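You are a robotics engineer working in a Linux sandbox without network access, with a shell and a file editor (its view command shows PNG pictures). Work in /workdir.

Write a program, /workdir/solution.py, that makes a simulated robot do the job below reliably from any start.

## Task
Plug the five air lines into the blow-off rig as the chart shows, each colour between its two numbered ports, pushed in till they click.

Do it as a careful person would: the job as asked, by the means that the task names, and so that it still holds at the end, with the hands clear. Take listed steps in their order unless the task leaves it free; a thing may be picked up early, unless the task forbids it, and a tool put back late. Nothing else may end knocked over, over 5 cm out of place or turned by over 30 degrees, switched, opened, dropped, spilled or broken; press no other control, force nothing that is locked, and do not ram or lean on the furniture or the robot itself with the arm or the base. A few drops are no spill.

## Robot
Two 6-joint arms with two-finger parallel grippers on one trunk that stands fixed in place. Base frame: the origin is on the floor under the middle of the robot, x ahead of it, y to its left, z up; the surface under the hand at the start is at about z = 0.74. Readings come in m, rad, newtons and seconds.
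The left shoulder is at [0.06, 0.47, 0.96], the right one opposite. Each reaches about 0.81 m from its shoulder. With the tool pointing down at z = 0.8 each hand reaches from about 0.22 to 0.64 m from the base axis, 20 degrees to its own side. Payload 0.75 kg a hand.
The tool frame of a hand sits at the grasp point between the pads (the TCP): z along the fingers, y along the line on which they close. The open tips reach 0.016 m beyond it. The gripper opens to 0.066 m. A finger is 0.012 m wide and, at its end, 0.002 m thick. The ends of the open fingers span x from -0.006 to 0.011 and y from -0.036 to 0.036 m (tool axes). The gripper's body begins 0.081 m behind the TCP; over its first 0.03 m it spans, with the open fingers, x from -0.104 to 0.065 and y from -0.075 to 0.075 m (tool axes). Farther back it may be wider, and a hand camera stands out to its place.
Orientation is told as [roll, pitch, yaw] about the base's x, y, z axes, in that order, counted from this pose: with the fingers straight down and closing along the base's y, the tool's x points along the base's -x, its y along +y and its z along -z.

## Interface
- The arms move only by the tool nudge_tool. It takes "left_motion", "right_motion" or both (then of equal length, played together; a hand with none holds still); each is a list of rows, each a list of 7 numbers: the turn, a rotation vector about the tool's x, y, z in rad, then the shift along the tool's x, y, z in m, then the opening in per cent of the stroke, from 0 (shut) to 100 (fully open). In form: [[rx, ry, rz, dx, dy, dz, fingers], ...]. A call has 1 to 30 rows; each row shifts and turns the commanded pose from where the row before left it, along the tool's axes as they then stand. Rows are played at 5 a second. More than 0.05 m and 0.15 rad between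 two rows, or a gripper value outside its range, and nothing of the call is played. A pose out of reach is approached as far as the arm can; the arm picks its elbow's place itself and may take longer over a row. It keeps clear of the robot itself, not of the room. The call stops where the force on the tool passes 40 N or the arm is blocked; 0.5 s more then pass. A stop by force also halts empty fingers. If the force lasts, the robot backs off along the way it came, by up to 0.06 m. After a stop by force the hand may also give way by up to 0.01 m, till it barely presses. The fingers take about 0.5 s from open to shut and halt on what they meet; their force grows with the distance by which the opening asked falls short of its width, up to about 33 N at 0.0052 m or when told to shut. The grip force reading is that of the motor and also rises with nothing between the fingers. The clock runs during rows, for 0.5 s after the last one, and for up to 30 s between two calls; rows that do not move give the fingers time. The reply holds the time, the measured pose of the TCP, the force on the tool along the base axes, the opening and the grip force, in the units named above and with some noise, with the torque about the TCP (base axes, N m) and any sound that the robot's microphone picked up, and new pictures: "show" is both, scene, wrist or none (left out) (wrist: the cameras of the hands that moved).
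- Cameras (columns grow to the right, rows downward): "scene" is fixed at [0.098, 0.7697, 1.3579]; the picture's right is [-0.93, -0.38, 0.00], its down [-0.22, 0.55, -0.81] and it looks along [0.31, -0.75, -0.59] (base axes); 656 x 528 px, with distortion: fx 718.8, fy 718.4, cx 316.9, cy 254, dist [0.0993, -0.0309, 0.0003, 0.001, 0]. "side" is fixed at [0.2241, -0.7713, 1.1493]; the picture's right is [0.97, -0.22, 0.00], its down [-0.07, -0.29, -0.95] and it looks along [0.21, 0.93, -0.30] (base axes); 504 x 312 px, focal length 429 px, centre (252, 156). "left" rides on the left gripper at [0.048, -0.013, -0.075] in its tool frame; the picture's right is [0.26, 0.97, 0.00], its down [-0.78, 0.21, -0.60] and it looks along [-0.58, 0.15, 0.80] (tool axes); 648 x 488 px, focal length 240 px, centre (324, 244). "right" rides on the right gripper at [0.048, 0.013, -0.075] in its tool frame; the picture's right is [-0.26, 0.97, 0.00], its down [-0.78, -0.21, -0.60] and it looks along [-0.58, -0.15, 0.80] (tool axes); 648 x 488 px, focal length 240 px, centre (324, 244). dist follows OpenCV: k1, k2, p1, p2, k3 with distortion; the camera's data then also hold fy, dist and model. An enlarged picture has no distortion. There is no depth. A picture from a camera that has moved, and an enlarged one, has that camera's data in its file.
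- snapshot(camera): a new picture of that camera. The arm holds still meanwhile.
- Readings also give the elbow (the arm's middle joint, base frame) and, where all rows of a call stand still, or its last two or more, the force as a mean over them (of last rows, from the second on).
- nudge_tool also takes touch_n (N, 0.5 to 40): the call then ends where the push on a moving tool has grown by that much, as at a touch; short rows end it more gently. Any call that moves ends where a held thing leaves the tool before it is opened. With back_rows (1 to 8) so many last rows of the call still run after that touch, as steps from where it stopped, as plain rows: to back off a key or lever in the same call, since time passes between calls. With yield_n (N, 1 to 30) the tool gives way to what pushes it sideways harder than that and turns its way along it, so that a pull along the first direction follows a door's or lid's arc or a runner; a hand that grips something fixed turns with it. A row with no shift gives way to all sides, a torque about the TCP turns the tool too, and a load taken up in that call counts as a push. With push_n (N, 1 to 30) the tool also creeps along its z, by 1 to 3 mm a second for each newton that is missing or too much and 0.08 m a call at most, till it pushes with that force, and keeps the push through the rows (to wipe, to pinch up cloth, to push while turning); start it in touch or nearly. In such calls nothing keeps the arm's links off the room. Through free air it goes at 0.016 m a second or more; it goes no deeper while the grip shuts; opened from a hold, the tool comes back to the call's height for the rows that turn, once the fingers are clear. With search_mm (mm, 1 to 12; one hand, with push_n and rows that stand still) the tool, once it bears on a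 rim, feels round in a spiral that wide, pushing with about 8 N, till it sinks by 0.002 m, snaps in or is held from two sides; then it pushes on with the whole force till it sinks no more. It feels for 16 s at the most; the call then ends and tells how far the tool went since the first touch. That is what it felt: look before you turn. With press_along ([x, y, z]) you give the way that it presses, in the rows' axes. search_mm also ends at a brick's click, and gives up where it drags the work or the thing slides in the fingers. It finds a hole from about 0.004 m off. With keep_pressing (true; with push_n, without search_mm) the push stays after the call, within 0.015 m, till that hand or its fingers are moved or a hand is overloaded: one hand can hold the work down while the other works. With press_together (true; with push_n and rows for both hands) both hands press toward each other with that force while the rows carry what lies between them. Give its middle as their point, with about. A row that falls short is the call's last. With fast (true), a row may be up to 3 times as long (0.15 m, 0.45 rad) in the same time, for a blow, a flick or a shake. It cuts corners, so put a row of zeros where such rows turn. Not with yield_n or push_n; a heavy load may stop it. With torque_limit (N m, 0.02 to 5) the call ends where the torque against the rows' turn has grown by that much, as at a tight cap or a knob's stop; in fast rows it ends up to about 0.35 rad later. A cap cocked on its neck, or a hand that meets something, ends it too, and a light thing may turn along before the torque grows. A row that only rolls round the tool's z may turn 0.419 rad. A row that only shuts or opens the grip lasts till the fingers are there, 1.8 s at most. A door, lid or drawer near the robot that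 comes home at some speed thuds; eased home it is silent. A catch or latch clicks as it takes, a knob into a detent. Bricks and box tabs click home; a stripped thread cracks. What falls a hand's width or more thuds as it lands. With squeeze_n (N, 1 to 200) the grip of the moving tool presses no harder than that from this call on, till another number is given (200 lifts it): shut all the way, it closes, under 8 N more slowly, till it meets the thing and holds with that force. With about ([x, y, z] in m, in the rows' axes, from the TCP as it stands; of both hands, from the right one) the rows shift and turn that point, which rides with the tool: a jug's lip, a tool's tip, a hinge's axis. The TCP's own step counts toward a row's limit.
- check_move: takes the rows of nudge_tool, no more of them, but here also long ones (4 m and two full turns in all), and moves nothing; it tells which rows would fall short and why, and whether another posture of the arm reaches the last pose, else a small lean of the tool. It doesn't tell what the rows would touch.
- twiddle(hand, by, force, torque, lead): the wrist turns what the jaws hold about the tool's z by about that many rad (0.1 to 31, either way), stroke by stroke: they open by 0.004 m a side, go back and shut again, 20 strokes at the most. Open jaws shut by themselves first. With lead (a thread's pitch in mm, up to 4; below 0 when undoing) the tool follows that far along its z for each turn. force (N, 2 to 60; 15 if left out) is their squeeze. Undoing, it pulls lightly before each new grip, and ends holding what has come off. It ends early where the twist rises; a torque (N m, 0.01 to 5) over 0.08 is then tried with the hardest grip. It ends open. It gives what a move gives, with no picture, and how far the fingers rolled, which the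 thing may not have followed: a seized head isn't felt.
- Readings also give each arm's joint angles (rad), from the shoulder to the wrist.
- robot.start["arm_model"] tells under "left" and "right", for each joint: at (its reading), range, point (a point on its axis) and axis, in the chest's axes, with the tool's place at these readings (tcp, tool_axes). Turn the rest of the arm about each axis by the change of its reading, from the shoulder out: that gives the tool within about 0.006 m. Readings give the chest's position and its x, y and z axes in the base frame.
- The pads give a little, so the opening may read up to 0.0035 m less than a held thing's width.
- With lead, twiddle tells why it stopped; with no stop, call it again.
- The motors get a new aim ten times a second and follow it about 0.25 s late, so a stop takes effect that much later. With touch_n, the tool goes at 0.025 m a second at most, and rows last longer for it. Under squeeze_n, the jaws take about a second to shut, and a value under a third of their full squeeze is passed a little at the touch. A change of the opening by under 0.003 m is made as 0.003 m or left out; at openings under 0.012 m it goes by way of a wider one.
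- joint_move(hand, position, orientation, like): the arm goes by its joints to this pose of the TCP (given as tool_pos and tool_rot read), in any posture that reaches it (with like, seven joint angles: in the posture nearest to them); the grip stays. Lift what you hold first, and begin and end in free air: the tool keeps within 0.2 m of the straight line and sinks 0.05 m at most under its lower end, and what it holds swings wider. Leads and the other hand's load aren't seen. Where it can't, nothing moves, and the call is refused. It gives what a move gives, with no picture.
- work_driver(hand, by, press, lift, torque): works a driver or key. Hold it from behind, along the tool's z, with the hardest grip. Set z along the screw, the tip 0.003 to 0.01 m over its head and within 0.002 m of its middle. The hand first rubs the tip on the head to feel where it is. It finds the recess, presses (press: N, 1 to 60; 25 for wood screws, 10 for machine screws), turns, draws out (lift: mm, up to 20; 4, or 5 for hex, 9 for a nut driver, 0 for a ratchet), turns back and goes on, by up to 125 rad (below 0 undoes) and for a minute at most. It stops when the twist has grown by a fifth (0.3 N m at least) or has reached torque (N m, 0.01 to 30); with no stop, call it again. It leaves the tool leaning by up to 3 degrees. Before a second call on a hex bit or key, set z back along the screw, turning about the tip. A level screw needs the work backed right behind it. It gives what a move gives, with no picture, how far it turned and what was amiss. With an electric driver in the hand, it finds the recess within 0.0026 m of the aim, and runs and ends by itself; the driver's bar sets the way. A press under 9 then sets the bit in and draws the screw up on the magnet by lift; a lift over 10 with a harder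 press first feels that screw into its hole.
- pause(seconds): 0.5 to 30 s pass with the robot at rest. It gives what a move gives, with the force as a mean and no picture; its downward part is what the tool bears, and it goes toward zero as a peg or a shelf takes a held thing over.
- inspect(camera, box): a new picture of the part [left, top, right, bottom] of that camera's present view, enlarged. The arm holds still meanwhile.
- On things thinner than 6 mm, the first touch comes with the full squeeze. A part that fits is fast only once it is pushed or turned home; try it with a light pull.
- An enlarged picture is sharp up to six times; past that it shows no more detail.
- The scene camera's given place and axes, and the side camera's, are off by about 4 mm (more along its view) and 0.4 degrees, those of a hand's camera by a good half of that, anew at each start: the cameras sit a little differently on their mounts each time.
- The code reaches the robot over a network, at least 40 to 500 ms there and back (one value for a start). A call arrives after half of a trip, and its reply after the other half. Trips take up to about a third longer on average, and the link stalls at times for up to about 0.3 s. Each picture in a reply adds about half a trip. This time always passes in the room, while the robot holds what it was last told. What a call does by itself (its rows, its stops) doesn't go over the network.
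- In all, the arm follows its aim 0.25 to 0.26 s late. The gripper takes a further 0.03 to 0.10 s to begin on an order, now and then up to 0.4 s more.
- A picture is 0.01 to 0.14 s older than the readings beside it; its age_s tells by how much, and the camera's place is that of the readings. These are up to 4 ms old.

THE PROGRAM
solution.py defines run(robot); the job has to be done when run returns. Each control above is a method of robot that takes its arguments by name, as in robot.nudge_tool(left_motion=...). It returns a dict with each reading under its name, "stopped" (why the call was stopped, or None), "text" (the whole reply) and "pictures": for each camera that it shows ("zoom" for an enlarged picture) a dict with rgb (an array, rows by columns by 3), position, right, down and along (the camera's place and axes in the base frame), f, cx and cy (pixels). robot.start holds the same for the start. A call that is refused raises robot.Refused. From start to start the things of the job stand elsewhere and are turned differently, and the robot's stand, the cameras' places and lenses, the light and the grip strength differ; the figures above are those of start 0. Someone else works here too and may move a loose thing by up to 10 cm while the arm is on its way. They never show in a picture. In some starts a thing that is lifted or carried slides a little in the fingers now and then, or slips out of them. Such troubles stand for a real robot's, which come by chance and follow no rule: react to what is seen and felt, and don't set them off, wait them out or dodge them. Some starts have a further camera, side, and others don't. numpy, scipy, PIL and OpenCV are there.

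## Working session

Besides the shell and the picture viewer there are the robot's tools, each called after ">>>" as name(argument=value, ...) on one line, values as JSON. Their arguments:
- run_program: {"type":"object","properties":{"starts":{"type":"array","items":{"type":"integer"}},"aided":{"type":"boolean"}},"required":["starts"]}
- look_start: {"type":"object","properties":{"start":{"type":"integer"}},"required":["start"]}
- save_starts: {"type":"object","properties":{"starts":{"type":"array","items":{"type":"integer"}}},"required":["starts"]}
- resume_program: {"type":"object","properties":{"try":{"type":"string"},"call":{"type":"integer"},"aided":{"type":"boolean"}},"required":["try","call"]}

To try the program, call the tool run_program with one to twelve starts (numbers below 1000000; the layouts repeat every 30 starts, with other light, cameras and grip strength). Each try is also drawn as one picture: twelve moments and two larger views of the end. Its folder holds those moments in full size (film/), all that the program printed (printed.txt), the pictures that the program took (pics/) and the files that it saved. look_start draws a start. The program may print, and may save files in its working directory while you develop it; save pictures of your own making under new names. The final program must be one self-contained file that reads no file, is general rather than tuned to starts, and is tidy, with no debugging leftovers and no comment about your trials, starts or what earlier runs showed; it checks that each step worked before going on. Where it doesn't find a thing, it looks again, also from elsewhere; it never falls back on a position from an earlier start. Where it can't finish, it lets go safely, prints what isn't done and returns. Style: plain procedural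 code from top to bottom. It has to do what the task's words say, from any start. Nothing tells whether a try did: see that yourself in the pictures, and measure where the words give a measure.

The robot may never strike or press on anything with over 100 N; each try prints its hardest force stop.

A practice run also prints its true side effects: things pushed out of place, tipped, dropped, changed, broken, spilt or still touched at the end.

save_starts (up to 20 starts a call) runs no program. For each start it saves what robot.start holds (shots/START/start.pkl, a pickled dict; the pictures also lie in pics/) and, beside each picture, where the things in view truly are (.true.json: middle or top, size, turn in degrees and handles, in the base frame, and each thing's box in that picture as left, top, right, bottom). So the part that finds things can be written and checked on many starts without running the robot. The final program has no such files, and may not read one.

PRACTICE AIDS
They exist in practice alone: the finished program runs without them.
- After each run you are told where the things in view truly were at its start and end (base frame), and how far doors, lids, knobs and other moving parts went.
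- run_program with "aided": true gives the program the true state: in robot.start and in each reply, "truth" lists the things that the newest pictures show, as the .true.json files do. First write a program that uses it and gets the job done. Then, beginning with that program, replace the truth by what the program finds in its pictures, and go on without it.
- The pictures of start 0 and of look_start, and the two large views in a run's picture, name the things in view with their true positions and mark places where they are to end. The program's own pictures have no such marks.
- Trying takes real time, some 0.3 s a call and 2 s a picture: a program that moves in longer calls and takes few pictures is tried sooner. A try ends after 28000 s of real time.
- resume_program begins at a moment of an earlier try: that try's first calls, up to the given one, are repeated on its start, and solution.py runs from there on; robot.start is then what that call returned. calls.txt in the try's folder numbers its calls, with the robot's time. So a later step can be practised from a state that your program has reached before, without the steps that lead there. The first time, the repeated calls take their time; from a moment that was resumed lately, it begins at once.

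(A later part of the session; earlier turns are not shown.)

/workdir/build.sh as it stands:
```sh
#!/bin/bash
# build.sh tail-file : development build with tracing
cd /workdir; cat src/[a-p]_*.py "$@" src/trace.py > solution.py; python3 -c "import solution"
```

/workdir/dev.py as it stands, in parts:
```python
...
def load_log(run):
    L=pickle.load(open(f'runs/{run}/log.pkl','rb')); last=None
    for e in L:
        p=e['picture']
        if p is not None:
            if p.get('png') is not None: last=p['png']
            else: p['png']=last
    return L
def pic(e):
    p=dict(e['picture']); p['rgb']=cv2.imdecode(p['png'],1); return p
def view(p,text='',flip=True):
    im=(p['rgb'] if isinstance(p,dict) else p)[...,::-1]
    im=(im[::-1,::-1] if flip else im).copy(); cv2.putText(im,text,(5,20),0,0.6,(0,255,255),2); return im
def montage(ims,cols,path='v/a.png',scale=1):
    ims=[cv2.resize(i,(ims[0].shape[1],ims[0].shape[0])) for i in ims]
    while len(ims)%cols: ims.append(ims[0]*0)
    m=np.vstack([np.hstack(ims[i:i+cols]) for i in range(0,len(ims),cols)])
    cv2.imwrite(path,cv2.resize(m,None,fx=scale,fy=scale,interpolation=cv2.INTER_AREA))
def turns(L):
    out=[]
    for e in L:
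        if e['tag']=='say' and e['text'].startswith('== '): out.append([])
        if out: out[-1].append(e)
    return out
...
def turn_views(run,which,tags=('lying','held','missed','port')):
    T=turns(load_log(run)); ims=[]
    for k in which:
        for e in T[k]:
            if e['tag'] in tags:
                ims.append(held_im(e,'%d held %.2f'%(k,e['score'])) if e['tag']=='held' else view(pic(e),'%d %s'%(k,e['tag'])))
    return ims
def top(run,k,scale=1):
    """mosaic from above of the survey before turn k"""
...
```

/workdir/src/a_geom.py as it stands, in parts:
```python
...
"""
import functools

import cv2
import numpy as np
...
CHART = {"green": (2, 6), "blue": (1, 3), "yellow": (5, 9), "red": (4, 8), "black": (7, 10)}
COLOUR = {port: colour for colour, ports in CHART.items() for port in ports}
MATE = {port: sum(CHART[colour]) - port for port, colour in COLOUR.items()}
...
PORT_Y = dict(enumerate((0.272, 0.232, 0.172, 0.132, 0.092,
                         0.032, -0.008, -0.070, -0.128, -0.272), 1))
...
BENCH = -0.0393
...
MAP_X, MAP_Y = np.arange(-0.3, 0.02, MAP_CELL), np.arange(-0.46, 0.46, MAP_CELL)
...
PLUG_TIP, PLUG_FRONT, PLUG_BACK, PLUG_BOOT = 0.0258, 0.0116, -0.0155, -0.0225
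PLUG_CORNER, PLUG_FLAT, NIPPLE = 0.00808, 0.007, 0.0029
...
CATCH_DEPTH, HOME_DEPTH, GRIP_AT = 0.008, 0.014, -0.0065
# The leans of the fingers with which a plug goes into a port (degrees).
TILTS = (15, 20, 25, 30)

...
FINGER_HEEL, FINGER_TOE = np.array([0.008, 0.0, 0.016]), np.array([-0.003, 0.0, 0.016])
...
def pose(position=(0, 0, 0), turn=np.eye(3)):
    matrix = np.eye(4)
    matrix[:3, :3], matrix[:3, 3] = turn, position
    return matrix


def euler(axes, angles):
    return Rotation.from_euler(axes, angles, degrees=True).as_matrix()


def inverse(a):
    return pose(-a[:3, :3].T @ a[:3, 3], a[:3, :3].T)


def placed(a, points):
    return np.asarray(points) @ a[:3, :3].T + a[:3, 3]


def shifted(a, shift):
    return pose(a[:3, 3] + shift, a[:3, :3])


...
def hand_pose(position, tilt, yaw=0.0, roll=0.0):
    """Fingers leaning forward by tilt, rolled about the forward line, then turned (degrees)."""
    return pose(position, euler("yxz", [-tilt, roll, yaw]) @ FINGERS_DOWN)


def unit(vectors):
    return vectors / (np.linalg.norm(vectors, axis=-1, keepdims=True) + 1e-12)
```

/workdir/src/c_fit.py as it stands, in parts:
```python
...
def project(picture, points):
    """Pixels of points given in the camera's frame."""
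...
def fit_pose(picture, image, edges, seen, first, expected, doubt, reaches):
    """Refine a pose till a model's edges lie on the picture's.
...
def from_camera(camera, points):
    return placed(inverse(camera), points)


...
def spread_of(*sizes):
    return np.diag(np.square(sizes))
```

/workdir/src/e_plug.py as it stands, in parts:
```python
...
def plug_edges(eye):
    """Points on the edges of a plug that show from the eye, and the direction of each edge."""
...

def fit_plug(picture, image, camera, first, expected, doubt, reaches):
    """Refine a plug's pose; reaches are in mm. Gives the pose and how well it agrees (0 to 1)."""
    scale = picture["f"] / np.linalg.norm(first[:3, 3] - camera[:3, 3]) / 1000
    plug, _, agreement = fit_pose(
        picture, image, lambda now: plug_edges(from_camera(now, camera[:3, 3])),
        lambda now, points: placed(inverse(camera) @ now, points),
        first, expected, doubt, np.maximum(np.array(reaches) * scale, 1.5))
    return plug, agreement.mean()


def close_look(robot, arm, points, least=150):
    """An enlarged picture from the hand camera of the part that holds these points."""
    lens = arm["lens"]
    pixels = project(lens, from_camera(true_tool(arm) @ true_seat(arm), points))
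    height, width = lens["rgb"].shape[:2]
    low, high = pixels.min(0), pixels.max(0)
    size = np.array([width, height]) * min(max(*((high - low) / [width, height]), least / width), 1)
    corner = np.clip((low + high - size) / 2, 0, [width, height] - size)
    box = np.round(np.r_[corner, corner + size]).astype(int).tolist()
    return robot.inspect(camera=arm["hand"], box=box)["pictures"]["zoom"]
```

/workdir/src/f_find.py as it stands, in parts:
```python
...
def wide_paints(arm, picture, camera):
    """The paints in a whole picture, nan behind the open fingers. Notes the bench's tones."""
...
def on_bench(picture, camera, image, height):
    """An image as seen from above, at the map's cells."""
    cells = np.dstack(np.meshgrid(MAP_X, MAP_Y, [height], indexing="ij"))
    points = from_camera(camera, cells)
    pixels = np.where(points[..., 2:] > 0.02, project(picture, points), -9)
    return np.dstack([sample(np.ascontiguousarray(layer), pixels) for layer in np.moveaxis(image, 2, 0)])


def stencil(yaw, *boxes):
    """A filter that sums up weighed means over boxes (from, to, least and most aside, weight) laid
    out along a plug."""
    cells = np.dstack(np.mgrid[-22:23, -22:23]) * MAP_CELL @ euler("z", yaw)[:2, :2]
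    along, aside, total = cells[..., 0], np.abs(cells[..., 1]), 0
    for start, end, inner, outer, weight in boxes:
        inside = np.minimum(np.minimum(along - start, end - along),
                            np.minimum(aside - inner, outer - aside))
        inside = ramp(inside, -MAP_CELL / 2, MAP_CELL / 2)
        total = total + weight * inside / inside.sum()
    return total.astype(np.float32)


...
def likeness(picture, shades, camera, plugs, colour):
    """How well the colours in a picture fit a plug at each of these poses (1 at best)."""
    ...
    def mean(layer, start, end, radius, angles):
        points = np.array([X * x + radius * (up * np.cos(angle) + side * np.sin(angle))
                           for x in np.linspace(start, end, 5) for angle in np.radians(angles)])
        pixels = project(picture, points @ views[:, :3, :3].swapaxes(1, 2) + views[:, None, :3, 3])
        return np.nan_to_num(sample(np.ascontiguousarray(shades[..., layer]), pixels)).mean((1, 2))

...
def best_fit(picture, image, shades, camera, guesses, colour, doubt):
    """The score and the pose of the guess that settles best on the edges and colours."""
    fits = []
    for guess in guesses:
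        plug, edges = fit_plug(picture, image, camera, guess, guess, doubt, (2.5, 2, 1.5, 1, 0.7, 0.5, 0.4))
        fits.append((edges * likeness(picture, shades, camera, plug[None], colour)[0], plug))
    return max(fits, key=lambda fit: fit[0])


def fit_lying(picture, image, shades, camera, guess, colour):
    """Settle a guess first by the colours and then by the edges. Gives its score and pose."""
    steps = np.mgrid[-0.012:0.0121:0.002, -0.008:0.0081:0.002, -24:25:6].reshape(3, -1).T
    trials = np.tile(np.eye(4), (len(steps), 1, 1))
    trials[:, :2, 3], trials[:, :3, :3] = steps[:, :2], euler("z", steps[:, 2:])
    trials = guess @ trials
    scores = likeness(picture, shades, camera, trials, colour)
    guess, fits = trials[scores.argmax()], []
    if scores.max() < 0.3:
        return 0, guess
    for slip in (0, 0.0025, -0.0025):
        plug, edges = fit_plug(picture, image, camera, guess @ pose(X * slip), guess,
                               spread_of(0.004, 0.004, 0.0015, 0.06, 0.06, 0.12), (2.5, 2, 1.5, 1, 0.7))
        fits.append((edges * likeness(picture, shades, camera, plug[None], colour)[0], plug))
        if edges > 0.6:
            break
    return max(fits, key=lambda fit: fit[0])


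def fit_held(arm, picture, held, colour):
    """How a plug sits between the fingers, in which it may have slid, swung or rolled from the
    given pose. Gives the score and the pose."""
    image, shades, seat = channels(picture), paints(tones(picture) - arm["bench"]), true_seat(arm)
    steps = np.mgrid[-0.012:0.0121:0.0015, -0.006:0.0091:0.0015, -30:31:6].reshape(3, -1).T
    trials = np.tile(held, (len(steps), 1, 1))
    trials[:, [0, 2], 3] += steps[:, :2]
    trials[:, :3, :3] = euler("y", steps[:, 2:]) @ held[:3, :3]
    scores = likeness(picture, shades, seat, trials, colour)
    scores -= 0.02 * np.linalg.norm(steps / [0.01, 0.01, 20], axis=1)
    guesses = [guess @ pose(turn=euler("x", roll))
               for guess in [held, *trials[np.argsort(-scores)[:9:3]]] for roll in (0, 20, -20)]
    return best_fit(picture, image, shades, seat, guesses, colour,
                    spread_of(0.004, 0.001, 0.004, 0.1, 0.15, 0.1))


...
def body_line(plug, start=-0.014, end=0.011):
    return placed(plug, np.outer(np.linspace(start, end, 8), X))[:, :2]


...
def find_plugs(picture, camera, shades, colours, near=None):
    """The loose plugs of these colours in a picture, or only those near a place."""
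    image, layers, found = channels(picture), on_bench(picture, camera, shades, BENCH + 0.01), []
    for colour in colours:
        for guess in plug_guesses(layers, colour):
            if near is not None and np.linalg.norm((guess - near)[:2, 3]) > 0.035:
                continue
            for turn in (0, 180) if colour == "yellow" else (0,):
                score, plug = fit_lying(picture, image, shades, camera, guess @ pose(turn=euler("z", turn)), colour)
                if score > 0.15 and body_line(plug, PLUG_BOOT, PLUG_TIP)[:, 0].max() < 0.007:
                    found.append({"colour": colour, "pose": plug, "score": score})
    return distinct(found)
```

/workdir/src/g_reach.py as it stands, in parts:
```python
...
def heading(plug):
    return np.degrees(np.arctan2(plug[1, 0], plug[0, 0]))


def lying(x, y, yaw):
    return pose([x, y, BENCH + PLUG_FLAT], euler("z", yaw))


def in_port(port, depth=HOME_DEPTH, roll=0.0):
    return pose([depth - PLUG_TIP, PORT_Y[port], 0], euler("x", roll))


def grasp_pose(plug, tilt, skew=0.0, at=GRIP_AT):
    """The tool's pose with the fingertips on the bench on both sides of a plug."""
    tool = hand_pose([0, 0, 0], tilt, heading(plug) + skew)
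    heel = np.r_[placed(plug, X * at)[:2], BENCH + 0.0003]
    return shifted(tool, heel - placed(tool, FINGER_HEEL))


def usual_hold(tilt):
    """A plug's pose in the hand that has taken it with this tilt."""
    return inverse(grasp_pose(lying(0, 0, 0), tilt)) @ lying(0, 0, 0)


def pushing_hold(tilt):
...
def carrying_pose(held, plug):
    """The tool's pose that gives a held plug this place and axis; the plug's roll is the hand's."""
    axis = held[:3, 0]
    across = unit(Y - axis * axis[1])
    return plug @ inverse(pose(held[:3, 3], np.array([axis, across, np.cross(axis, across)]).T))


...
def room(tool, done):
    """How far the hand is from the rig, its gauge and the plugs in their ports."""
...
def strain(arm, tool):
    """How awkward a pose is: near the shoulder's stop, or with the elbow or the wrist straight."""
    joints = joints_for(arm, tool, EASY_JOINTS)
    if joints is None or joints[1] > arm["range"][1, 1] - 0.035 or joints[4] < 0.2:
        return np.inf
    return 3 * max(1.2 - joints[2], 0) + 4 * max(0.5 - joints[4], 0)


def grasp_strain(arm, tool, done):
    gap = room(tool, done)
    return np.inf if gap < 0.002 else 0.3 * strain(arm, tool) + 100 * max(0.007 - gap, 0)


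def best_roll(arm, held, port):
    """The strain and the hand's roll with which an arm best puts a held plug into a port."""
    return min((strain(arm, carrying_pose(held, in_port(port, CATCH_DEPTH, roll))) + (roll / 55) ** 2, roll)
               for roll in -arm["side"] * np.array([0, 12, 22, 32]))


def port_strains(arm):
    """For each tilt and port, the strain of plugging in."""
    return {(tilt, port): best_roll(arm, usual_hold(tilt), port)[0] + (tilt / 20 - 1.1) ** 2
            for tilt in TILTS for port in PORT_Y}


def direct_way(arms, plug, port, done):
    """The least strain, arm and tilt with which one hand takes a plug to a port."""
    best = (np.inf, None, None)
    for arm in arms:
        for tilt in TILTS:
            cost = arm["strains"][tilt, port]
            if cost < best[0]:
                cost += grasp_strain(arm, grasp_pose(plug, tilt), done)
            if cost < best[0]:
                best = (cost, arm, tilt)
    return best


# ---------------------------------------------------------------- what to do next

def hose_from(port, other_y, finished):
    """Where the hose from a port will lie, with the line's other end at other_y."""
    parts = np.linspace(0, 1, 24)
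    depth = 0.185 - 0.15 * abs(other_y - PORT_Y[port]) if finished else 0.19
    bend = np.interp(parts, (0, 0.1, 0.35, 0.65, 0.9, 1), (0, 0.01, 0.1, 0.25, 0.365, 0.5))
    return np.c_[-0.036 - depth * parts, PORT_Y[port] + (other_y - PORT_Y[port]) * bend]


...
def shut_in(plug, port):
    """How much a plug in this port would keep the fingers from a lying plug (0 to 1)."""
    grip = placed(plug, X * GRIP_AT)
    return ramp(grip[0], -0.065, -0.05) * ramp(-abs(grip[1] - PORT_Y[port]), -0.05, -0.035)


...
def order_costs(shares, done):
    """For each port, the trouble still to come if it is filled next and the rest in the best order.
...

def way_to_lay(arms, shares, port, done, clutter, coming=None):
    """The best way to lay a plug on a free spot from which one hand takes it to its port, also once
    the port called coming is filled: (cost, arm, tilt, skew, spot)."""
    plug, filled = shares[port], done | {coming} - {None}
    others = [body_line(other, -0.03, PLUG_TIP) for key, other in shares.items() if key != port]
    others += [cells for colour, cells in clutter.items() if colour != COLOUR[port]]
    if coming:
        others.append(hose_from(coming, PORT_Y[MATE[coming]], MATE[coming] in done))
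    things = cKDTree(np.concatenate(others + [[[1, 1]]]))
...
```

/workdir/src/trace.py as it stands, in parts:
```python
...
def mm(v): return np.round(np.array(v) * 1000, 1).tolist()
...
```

View /workdir/v/a.png

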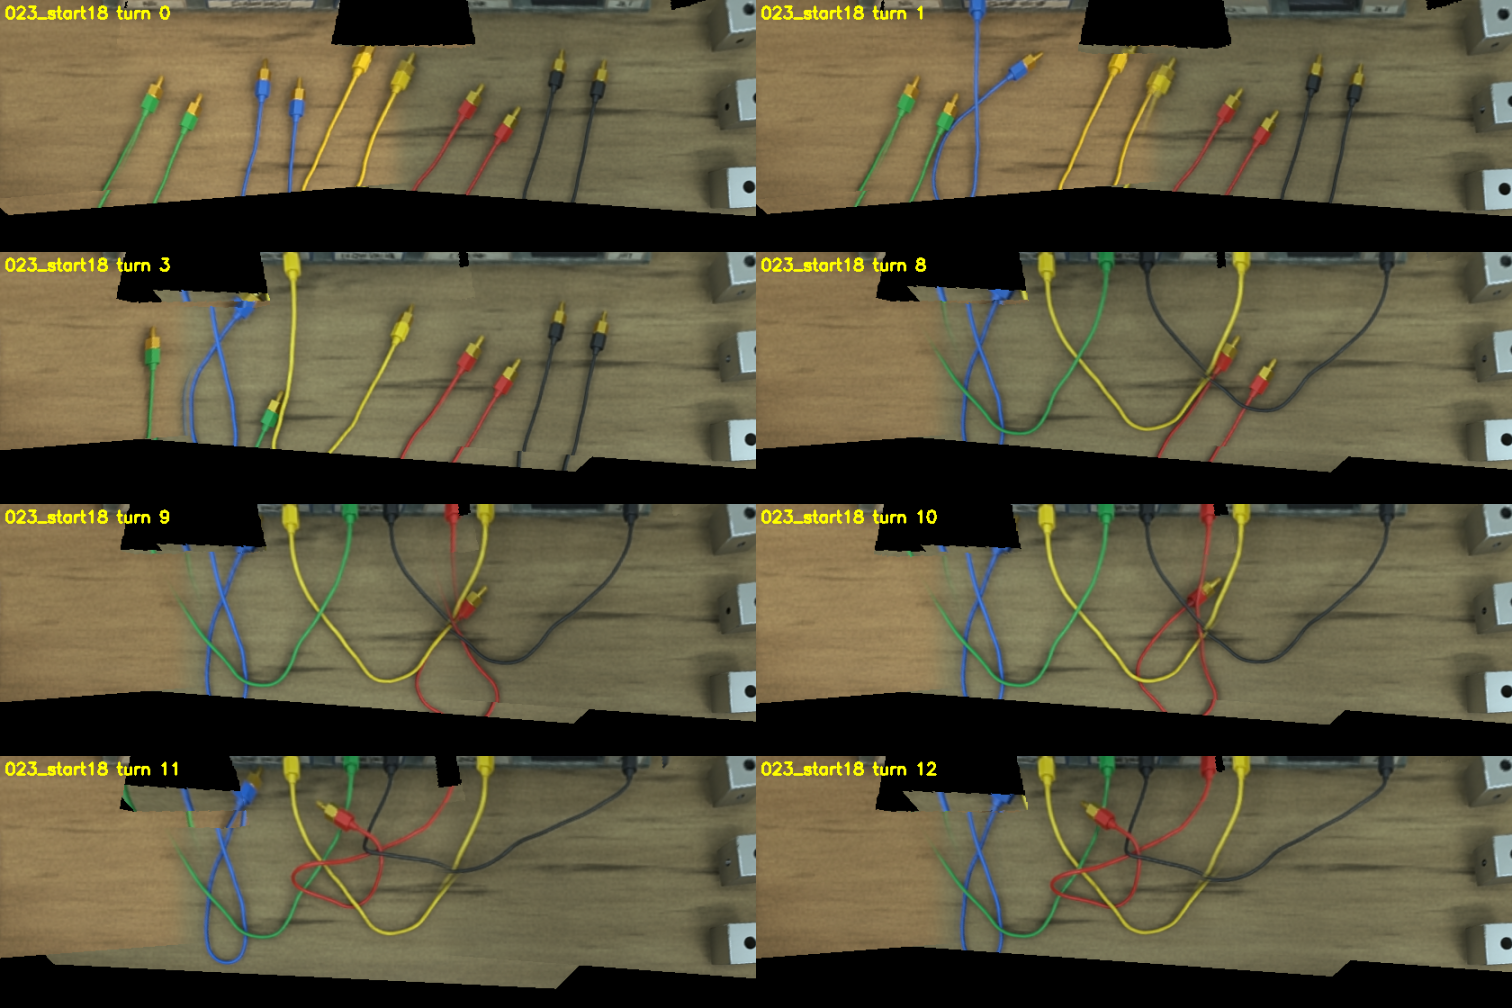

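View /workdir/v/b.png

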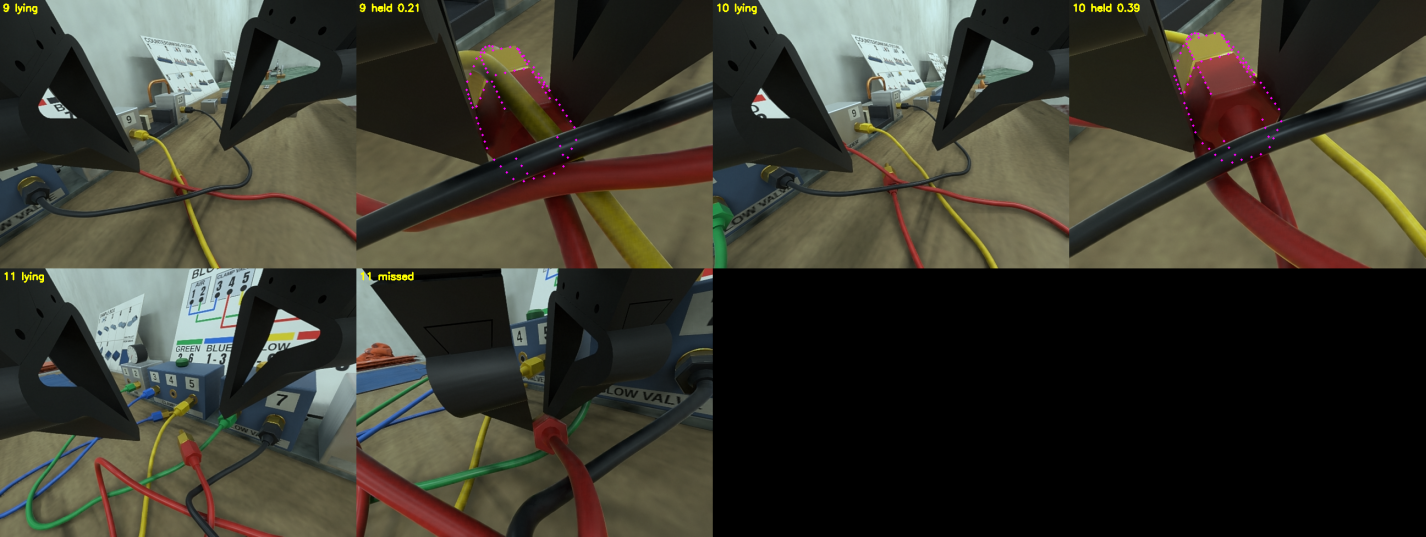

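```bash
cd /workdir; grep "^== " runs/023_start0/say.txt | sed -n '9,22p' | cut -c1-90; python3 -c "
from dev import *
montage([top('023_start0',k) for k in (3,4,10,12)]+[top('023_start6',k) for k in (0,1,2,3,5,8)],2,scale=0.9)
montage(turn_views('023_start0',(3,))+turn_views('023_start6',(4,5,10,11),('port',)),4,'v/b.png',0.55)"
```

```text
== 8 red 4 right 20 0 [-114.3, -77.0] 33 relay to [-170.0, -32.0, 0] t 640.3 call 437
== 9 red 4 left 20 0 [-160.5, -12.0] 36  t 731.2 call 461
== 10 yellow 9 left 20 0 [-73.9, -2.3] -27 relay to [-130.0, 0.0, 0] t 874.2 call 530
== 11 yellow 9 left 20 0 [-126.1, -3.3] -32 relay to [-110.0, 16.0, 19] t 917.6 call 554
== 12 yellow 9 left 20 0 [-96.0, 2.4] -31 relay to [-110.0, 16.0, 19] t 961.8 call 578
== 13 yellow 9 left 20 0 [-101.4, 7.8] -24 relay to [-110.0, 16.0, 19] t 1006.5 call 603
== 14 yellow 9 left 20 0 [-101.5, 8.4] -19 relay to [-110.0, 16.0, 19] t 1050.1 call 627
== 15 yellow 9 left 20 0 [-102.8, 10.9] -15 relay to [-110.0, 16.0, 19] t 1093.0 call 651
== 16 yellow 9 left 20 0 [-103.3, 9.2] -15 relay to [-110.0, 16.0, 19] t 1137.8 call 676
== 17 yellow 9 left 20 0 [-98.4, 11.1] -15 relay to [-170.0, -64.0, 0] t 1184.3 call 702
== 18 yellow 9 right 20 0 [-158.0, -70.9] -30  t 772.4 call 728
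== 19 red 8 right 40 0 [-21.0, -29.9] 23 relay to [-110.0, -144.0, 0] t 1301.5 call 778
== 20 red 8 right 25 0 [-100.2, -163.8] -41  t 1339.1 call 802
```

View /workdir/v/a.png

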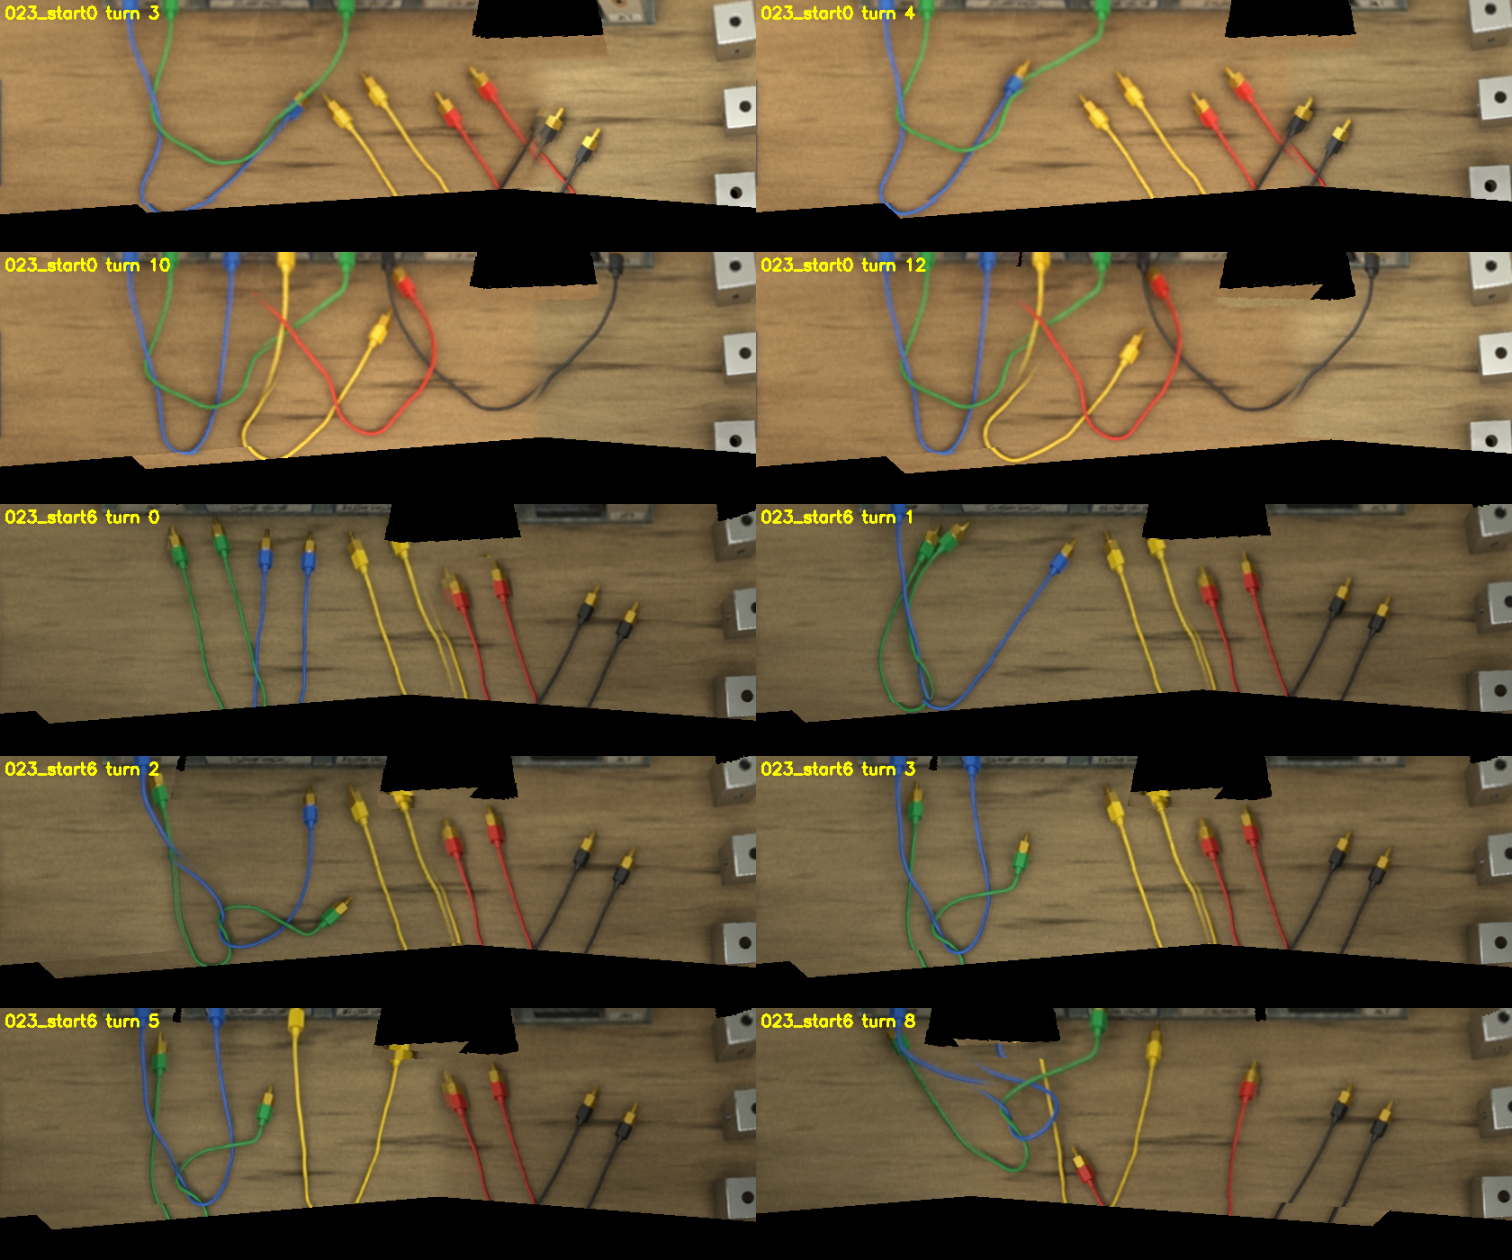

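View /workdir/v/b.png

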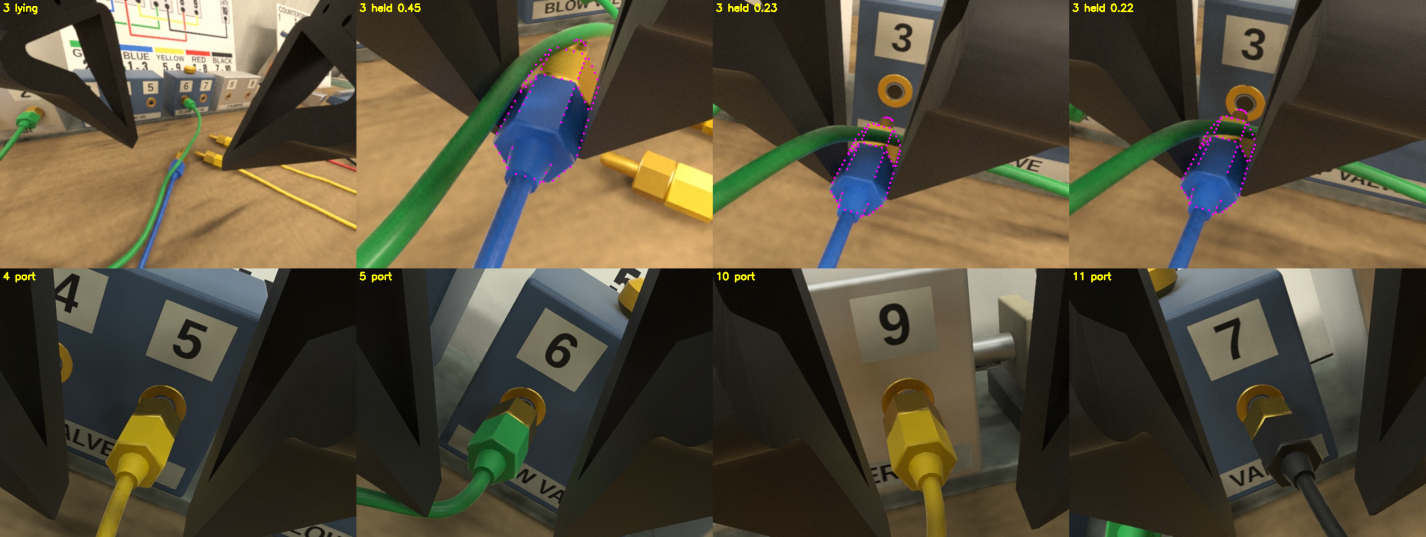

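```bash
cd /workdir; cp -r src src_bak2; python3 - <<'E'
p='src/g_reach.py'; s=open(p).read()
def cut(s,a,b,new):
    i=s.index(a); j=s.index(b,i) if b else len(s)
    return s[:i]+new+s[j:]
s=cut(s,'def grasp_pose(','def usual_hold(','''def grasp_pose(plug, tilt, skew=0.0, at=GRIP_AT):
    """The tool's pose with the fingertips on both sides of a plug: on the bench, unless the plug is
    propped up. With skew, the shutting fingers turn the plug by so many degrees."""
    pitch = np.degrees(np.arcsin(plug[2, 0]))
    follow = np.clip(pitch - np.clip(pitch, -5, 5), -10, max(45 - tilt, 0))
    tool = hand_pose([0, 0, 0], tilt + follow, heading(plug) + skew)
    heel = placed(plug, X * at)
    heel[2] = max(heel[2] - 0.0095, BENCH + 0.0003)
    return shifted(tool, heel - placed(tool, FINGER_HEEL))


''')
s=cut(s,'def best_roll(','def port_strains(','''def best_roll(arm, held, port):
    """The strain and the hand's roll with which an arm best puts a held plug into a port."""
    options = []
    for roll in -arm["side"] * np.array([0, 12, 22, 32]):
        tool = carrying_pose(held, in_port(port, CATCH_DEPTH, roll))
        options.append((strain(arm, tool) + (roll / 55) ** 2 if room(tool, ()) > 0.002 else np.inf, roll))
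    return min(options)


''')
s=cut(s,'def direct_way(','# ---------------------------------------------------------------- what to do next','''def direct_way(arms, plug, port, done):
    """The best way for one hand to take a plug straight to a port."""
    best = {"cost": np.inf}
    for skew, arm, tilt in itertools.product(SKEWS, arms, TILTS):
        cost = arm["strains"][tilt, port] + abs(skew) / 35
        if cost < best["cost"]:
            cost += grasp_strain(arm, grasp_pose(plug, tilt, skew), done)
        if cost < best["cost"]:
            best = {"cost": cost, "kind": "plug", "port": port, "arm": arm, "tilt": tilt, "skew": skew}
    return best


''')
s=cut(s,'def way_to_lay(',None,'''def obstacles(shares, port, clutter, more=()):
    """A search tree over all that lies on the bench besides this port's line."""
    things = [body_line(other, -0.03, PLUG_TIP) for key, other in shares.items() if key != port]
    things += [cells for colour, cells in clutter.items() if colour != COLOUR[port]]
    return cKDTree(np.concatenate([*things, *more, [[1, 1]]]))


def way_to_lay(arms, shares, port, done, clutter, coming=None):
    """The best way to lay a plug on a free spot from which one hand takes it to its port, also once
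    the port called coming is filled. The springy hose decides which way it will point there."""
    plug, filled = shares[port], done | {coming} - {None}
    hoses = [hose_from(coming, PORT_Y[MATE[coming]], MATE[coming] in done)] if coming else []
    things = obstacles(shares, port, clutter, hoses)
    anchor, bend = shares.get(MATE[port], in_port(MATE[port]))[:2, 3], placed(plug, -0.14 * X)
    spots = []
    for x, y in np.mgrid[-0.15:-0.06:0.02, -0.32:0.33:0.016].reshape(2, -1).T:
        spot = lying(x, y, 0.5 * np.degrees(np.arctan2(y - bend[1], max(x - bend[0], 0.05))))
        gap = things.query(body_line(spot, -0.02, 0.022))[0].min()
        closing = (y - plug[1, 3]) * np.sign(port - MATE[port])
        way = np.linalg.norm((spot - plug)[:2, 3])
        if np.linalg.norm(anchor - [x, y]) < 0.33 and way > 0.03:
            spots.append((50 * max(0.03 - gap, 0) + 3 * way + 8 * max(closing, 0), spot))
    grasps = [(grasp_strain(arm, grasp_pose(plug, tilt, skew), done) + abs(skew) / 35
               + (tilt / 20 - 1) ** 2, arm, tilt, skew)
              for arm in arms for tilt in (10, 20, 30, 40) for skew in SKEWS]
    grasps = sorted((grasp for grasp in grasps if np.isfinite(grasp[0])), key=lambda grasp: grasp[0])
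    best = {"cost": np.inf}
    for cost, spot in sorted(spots, key=lambda spot: spot[0]):
        if not grasps or cost + grasps[0][0] > best["cost"]:
            break
        near = [arm for arm in arms if arm["side"] * (spot - arm["base"])[1, 3] > -0.12]
        cost += direct_way(near, shifted(spot, 0.01 * X), port, filled)["cost"]
        for first, arm, tilt, skew in grasps:
            if cost + first < best["cost"] and any(arm is other for other in near):
                total = cost + first + grasp_strain(arm, grasp_pose(spot, tilt), done)
                if total < best["cost"]:
                    best = {"cost": total, "kind": "lay", "port": port, "arm": arm, "tilt": tilt,
                            "skew": skew, "spot": spot}
    return best


def follow_hose(plug, cells):
    """Poses along the hose behind a plug, each pointing toward the plug."""
    point, way, poses = placed(plug, X * PLUG_BACK)[:2], -unit(plug[:2, 0]), []
    for index in range(10):
        offsets = cells - point
        ahead = (np.abs(np.linalg.norm(offsets, axis=1) - 0.011) < 0.005) & (unit(offsets) @ way > 0.8)
        seen = index > 0 and ahead.sum() >= 3
        way = unit(offsets[ahead].mean(0)) if seen else way
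        point = point + 0.009 * way
        if seen:
            poses.append(lying(*point, np.degrees(np.arctan2(-way[1], -way[0]))))
    return poses


def way_to_tug(arms, shares, port, done, clutter, tries):
    """The best way to pull a plug into the open by its hose; each try takes it at another place."""
    plug, things, best = shares[port], obstacles(shares, port, clutter), {"cost": np.inf}
    for hose in follow_hose(plug, clutter[COLOUR[port]]):
        behind_plug = np.linalg.norm((hose - plug)[:2, 3])
        first = (20 * abs(behind_plug - (0.04, 0.07, 0.055)[tries % 3])
                 + 80 * max(0.02 - things.query(hose[:2, 3])[0], 0))
        spot = lying(np.clip(hose[0, 3] - 0.06, -0.17, -0.09 - behind_plug), hose[1, 3], 0.3 * heading(hose))
        for arm, tilt, skew in itertools.product(arms, (10, 25, 40), (0, -30, 30)):
            cost = first + abs(skew) / 35 + abs(tilt - 20) / 50
            if cost < best["cost"]:
                cost += grasp_strain(arm, grasp_pose(hose, tilt, skew, 0.005), done)
            if cost < best["cost"] and np.isfinite(strain(arm, grasp_pose(spot, tilt))):
                best = {"cost": cost, "kind": "tug", "port": port, "arm": arm, "tilt": tilt,
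                        "skew": skew, "hose": hose, "spot": spot}
    return best


def way_for(arms, shares, port, done, clutter, tries):
    """The best next move for one plug. tries counts its moves so far that did not end in the port."""
    way = direct_way(arms, shares[port], port, done)
    easiest = min(arm["strains"][tilt, port] for arm in arms for tilt in TILTS)
    if way["cost"] > easiest + 1 + 0.5 * tries:
        other = way_to_lay(arms, shares, port, done, clutter)
        way = other if other["cost"] + 0.3 + 0.5 * tries < way["cost"] else way
    if way["cost"] > easiest + 5 or tries % 3 == 2 and tries > 2:
        other = way_to_tug(arms, shares, port, done, clutter, tries)
        way = other if np.isfinite(other["cost"]) else way
    return way


def next_move(arms, shares, done, clutter, tries):
    """The move to make next, or None if no plug can be taken."""
    costs = order_costs(shares, done)
    for port in sorted(shares, key=lambda port: costs[port] + 0.5 * max(tries[port] - 2, 0)):
        way = way_for(arms, shares, port, done, clutter, tries[port])
        if not np.isfinite(way["cost"]):
            continue
        for other, plug in shares.items():
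            if way["kind"] == "plug" and other != port and shut_in(plug, port) > 0.4 and tries[other] < 2:
                clearing = way_to_lay(arms, shares, other, done, clutter, port)
                if np.isfinite(clearing["cost"]):
                    return clearing
        return way
    return None
''')
open(p,'w').write(s)

p='src/a_geom.py'; s=open(p).read()
s=s.replace('import functools\n','import functools\nimport itertools\n')
s=s.replace('''# The leans of the fingers with which a plug goes into a port (degrees).
TILTS = (15, 20, 25, 30)''','''# The leans of the fingers with which a plug goes into a port, and how far askew they may take it
# (degrees).
TILTS, SKEWS = (15, 20, 25, 30), (0, -11, 11, -22, 22)''')
open(p,'w').write(s)

p='src/f_find.py'; s=open(p).read()
s=cut(s,'def fit_lying(','def fit_held(','''def spread_out(guess, *ranges):
    """Poses around a guess, over ranges of shifts along and across it, pitches and yaws."""
    steps = np.mgrid[ranges].reshape(4, -1).T
    trials = np.tile(np.eye(4), (len(steps), 1, 1))
    trials[:, :2, 3], trials[:, :3, :3] = steps[:, :2], euler("yz", steps[:, 2:])
    return guess @ trials


def rolled(guesses):
    return [guess @ pose(turn=euler("x", roll)) for guess in guesses for roll in (0, 20, -20)]


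def fit_lying(picture, image, shades, camera, guess, colour):
    """Settle a guess first by the colours and then by the edges: flat on the bench or, where that
    fits badly, rolled and propped up by the hoses. Gives its score and pose."""
    trials = spread_out(guess, *np.s_[-0.012:0.0121:0.002, -0.008:0.0081:0.002, 0:1, -24:25:6])
    scores = likeness(picture, shades, camera, trials, colour)
    guess = trials[scores.argmax()]
    if scores.max() < 0.3:
        return 0, guess
    flat = best_fit(picture, image, shades, camera, [guess @ pose(X * slip) for slip in (0, 0.0025, -0.0025)],
                    colour, spread_of(0.004, 0.004, 0.0015, 0.06, 0.06, 0.12))
    if flat[0] > 0.45 or scores.max() < 0.4:
        return flat
    sight, guesses = (camera - guess)[:3, 3], [guess]
    for height in (0.005, 0.014, 0.025):
        trials = spread_out(shifted(guess, sight / sight[2] * height),
                            *np.s_[-0.004:0.0041:0.002, -0.002:0.0021:0.002, -36:13:12, -16:17:8])
        guesses.append(trials[likeness(picture, shades, camera, trials, colour).argmax()])
    score, plug = best_fit(picture, image, shades, camera, rolled(guesses), colour,
                           spread_of(0.005, 0.005, 0.005, 0.12, 0.12, 0.12))
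    return (score - 0.07, plug) if score - 0.07 > flat[0] and plug[2, 3] > BENCH + 0.003 else flat


''')
s=s.replace('''    guesses = [guess @ pose(turn=euler("x", roll))
               for guess in [held, *trials[np.argsort(-scores)[:9:3]]] for roll in (0, 20, -20)]
    return best_fit(picture, image, shades, seat, guesses, colour,
''','''    return best_fit(picture, image, shades, seat, rolled([held, *trials[np.argsort(-scores)[:9:3]]]), colour,
''')
s=s.replace('''    guesses = [guess @ pose(turn=euler("x", roll))
               for guess in [in_port(port), *trials[np.argsort(-scores)[:9:3]]] for roll in (0, 20, -20)]
''','''    guesses = rolled([in_port(port), *trials[np.argsort(-scores)[:9:3]]])
''')
s=s.replace('''        plug, edges = fit_plug(picture, image, camera, guess, guess, doubt, (2.5, 2, 1.5, 1, 0.7, 0.5, 0.4))
        fits.append((edges * likeness(picture, shades, camera, plug[None], colour)[0], plug))
''','''        plug, edges = fit_plug(picture, image, camera, guess, doubt)
        fits.append((edges * likeness(picture, shades, camera, plug[None], colour)[0], plug))
        if fits[-1][0] > 0.55:
            break
''')
s=s.replace('if near is not None and np.linalg.norm((guess - near)[:2, 3]) > 0.035:','if near is not None and np.linalg.norm((guess - near)[:2, 3]) > 0.06:')
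s=s.replace('''def stencil(''','''def painted_cells(picture, camera, shades):
    """For each line's colour, the cells of the map that show it."""
    painted = on_bench(picture, camera, shades, BENCH + 0.004) > 0.6
    cells = np.dstack(np.meshgrid(MAP_X, MAP_Y, indexing="ij"))
    return {colour: cells[painted[..., index]] for index, colour in enumerate(CHART)}


def stencil(''')
open(p,'w').write(s)

p='src/e_plug.py'; s=open(p).read()
s=cut(s,'def fit_plug(','def close_look(','''def fit_plug(picture, image, camera, guess, doubt):
    """Refine a plug's pose. Gives the pose and how well it agrees (0 to 1)."""
    scale = picture["f"] / np.linalg.norm(guess[:3, 3] - camera[:3, 3]) / 1000
    reaches = np.maximum(np.array([2.5, 2, 1.5, 1, 0.7, 0.5, 0.4]) * scale, 1.5)
    plug, _, agreement = fit_pose(
        picture, image, lambda now: plug_edges(from_camera(now, camera[:3, 3])),
        lambda now, points: placed(inverse(camera) @ now, points),
        guess, guess, doubt, reaches[:np.sum(reaches > 1.5) + 2])
    return plug, agreement.mean()


''')
open(p,'w').write(s)
E
./build.sh; cat > t36.py <<'E'
from dev import *
import time
def plug_overlay(p,camera,found,text,crop=None):
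    im=p['rgb'].copy(); im=cv2.resize(im,None,fx=3,fy=3,interpolation=cv2.INTER_CUBIC)
    for f in found:
        pts=plug_edges(from_camera(f['pose'],camera[:3,3]))[0]
        for u in project(p,placed(inverse(camera)@f['pose'],pts)): cv2.circle(im,(int(u[0]*3+1),int(u[1]*3+1)),1,(255,0,255),-1)
    c=(project(p,from_camera(camera,crop))*3).astype(int); c=np.clip(c,[200,150],[im.shape[1]-200,im.shape[0]-150])
    return view(im[c[1]-150:c[1]+150,c[0]-200:c[0]+200],text)
if __name__=='__main__':
  ims=[]
  for r in ('023_start18','023_start6','023_start0'):
    for k,T in enumerate(turns(load_log(r))):
        for e in T:
            if e['tag']=='lying':
                old=max([f['score'] for f in e['found']],default=0)
                p=pic(e); t=time.time(); F=find_plugs(p,e['camera'],wide_paints(dict(e['arm']),p,e['camera']),[e['colour']],e['before'])
                F=sorted(F,key=lambda f:np.linalg.norm((f['pose']-e['before'])[:2,3]))[:1]
                if not F: print(r,k,'none'); continue
                f=F[0]; h=(f['pose'][2,3]-BENCH-PLUG_FLAT)*1000; pitch=np.degrees(np.arcsin(f['pose'][2,0]))
                if old<0.4 or abs(h)>2.5 or abs(pitch)>6:
                    print(r,k,'%.1fs old %.2f new %.2f h %.1f pitch %.0f'%(time.time()-t,old,f['score'],h,pitch),mm((f['pose']-e['before'])[:2,3]))
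                    ims.append(plug_overlay(p,e['camera'],F,'%d %.2f h%.0f p%.0f'%(k,f['score'],h,pitch),f['pose'][:3,3]))
  montage(ims,4,scale=0.9)
E
python3 t36.py
```

```text
023_start18 9 1.1s old 0.23 new 0.23 h -0.8 pitch -2 [1.2, -0.5]
023_start18 10 1.1s old 0.39 new 0.39 h -0.9 pitch 0 [0.4, -1.2]
023_start18 11 0.9s old 0.18 new 0.56 h 27.9 pitch -4 [-15.7, -27.5]
023_start18 12 1.0s old 0.00 new 0.39 h 22.2 pitch -14 [-19.6, -0.3]
023_start0 3 1.0s old 0.27 new 0.27 h 0.1 pitch -1 [0.2, 1.7]
023_start0 7 1.2s old 0.28 new 0.28 h -0.0 pitch -1 [-0.2, -0.1]
023_start0 9 1.1s old 0.37 new 0.60 h -1.4 pitch 0 [0.7, 0.3]
023_start0 19 1.1s old 0.37 new 0.34 h 1.6 pitch -10 [-1.7, -0.7]
```

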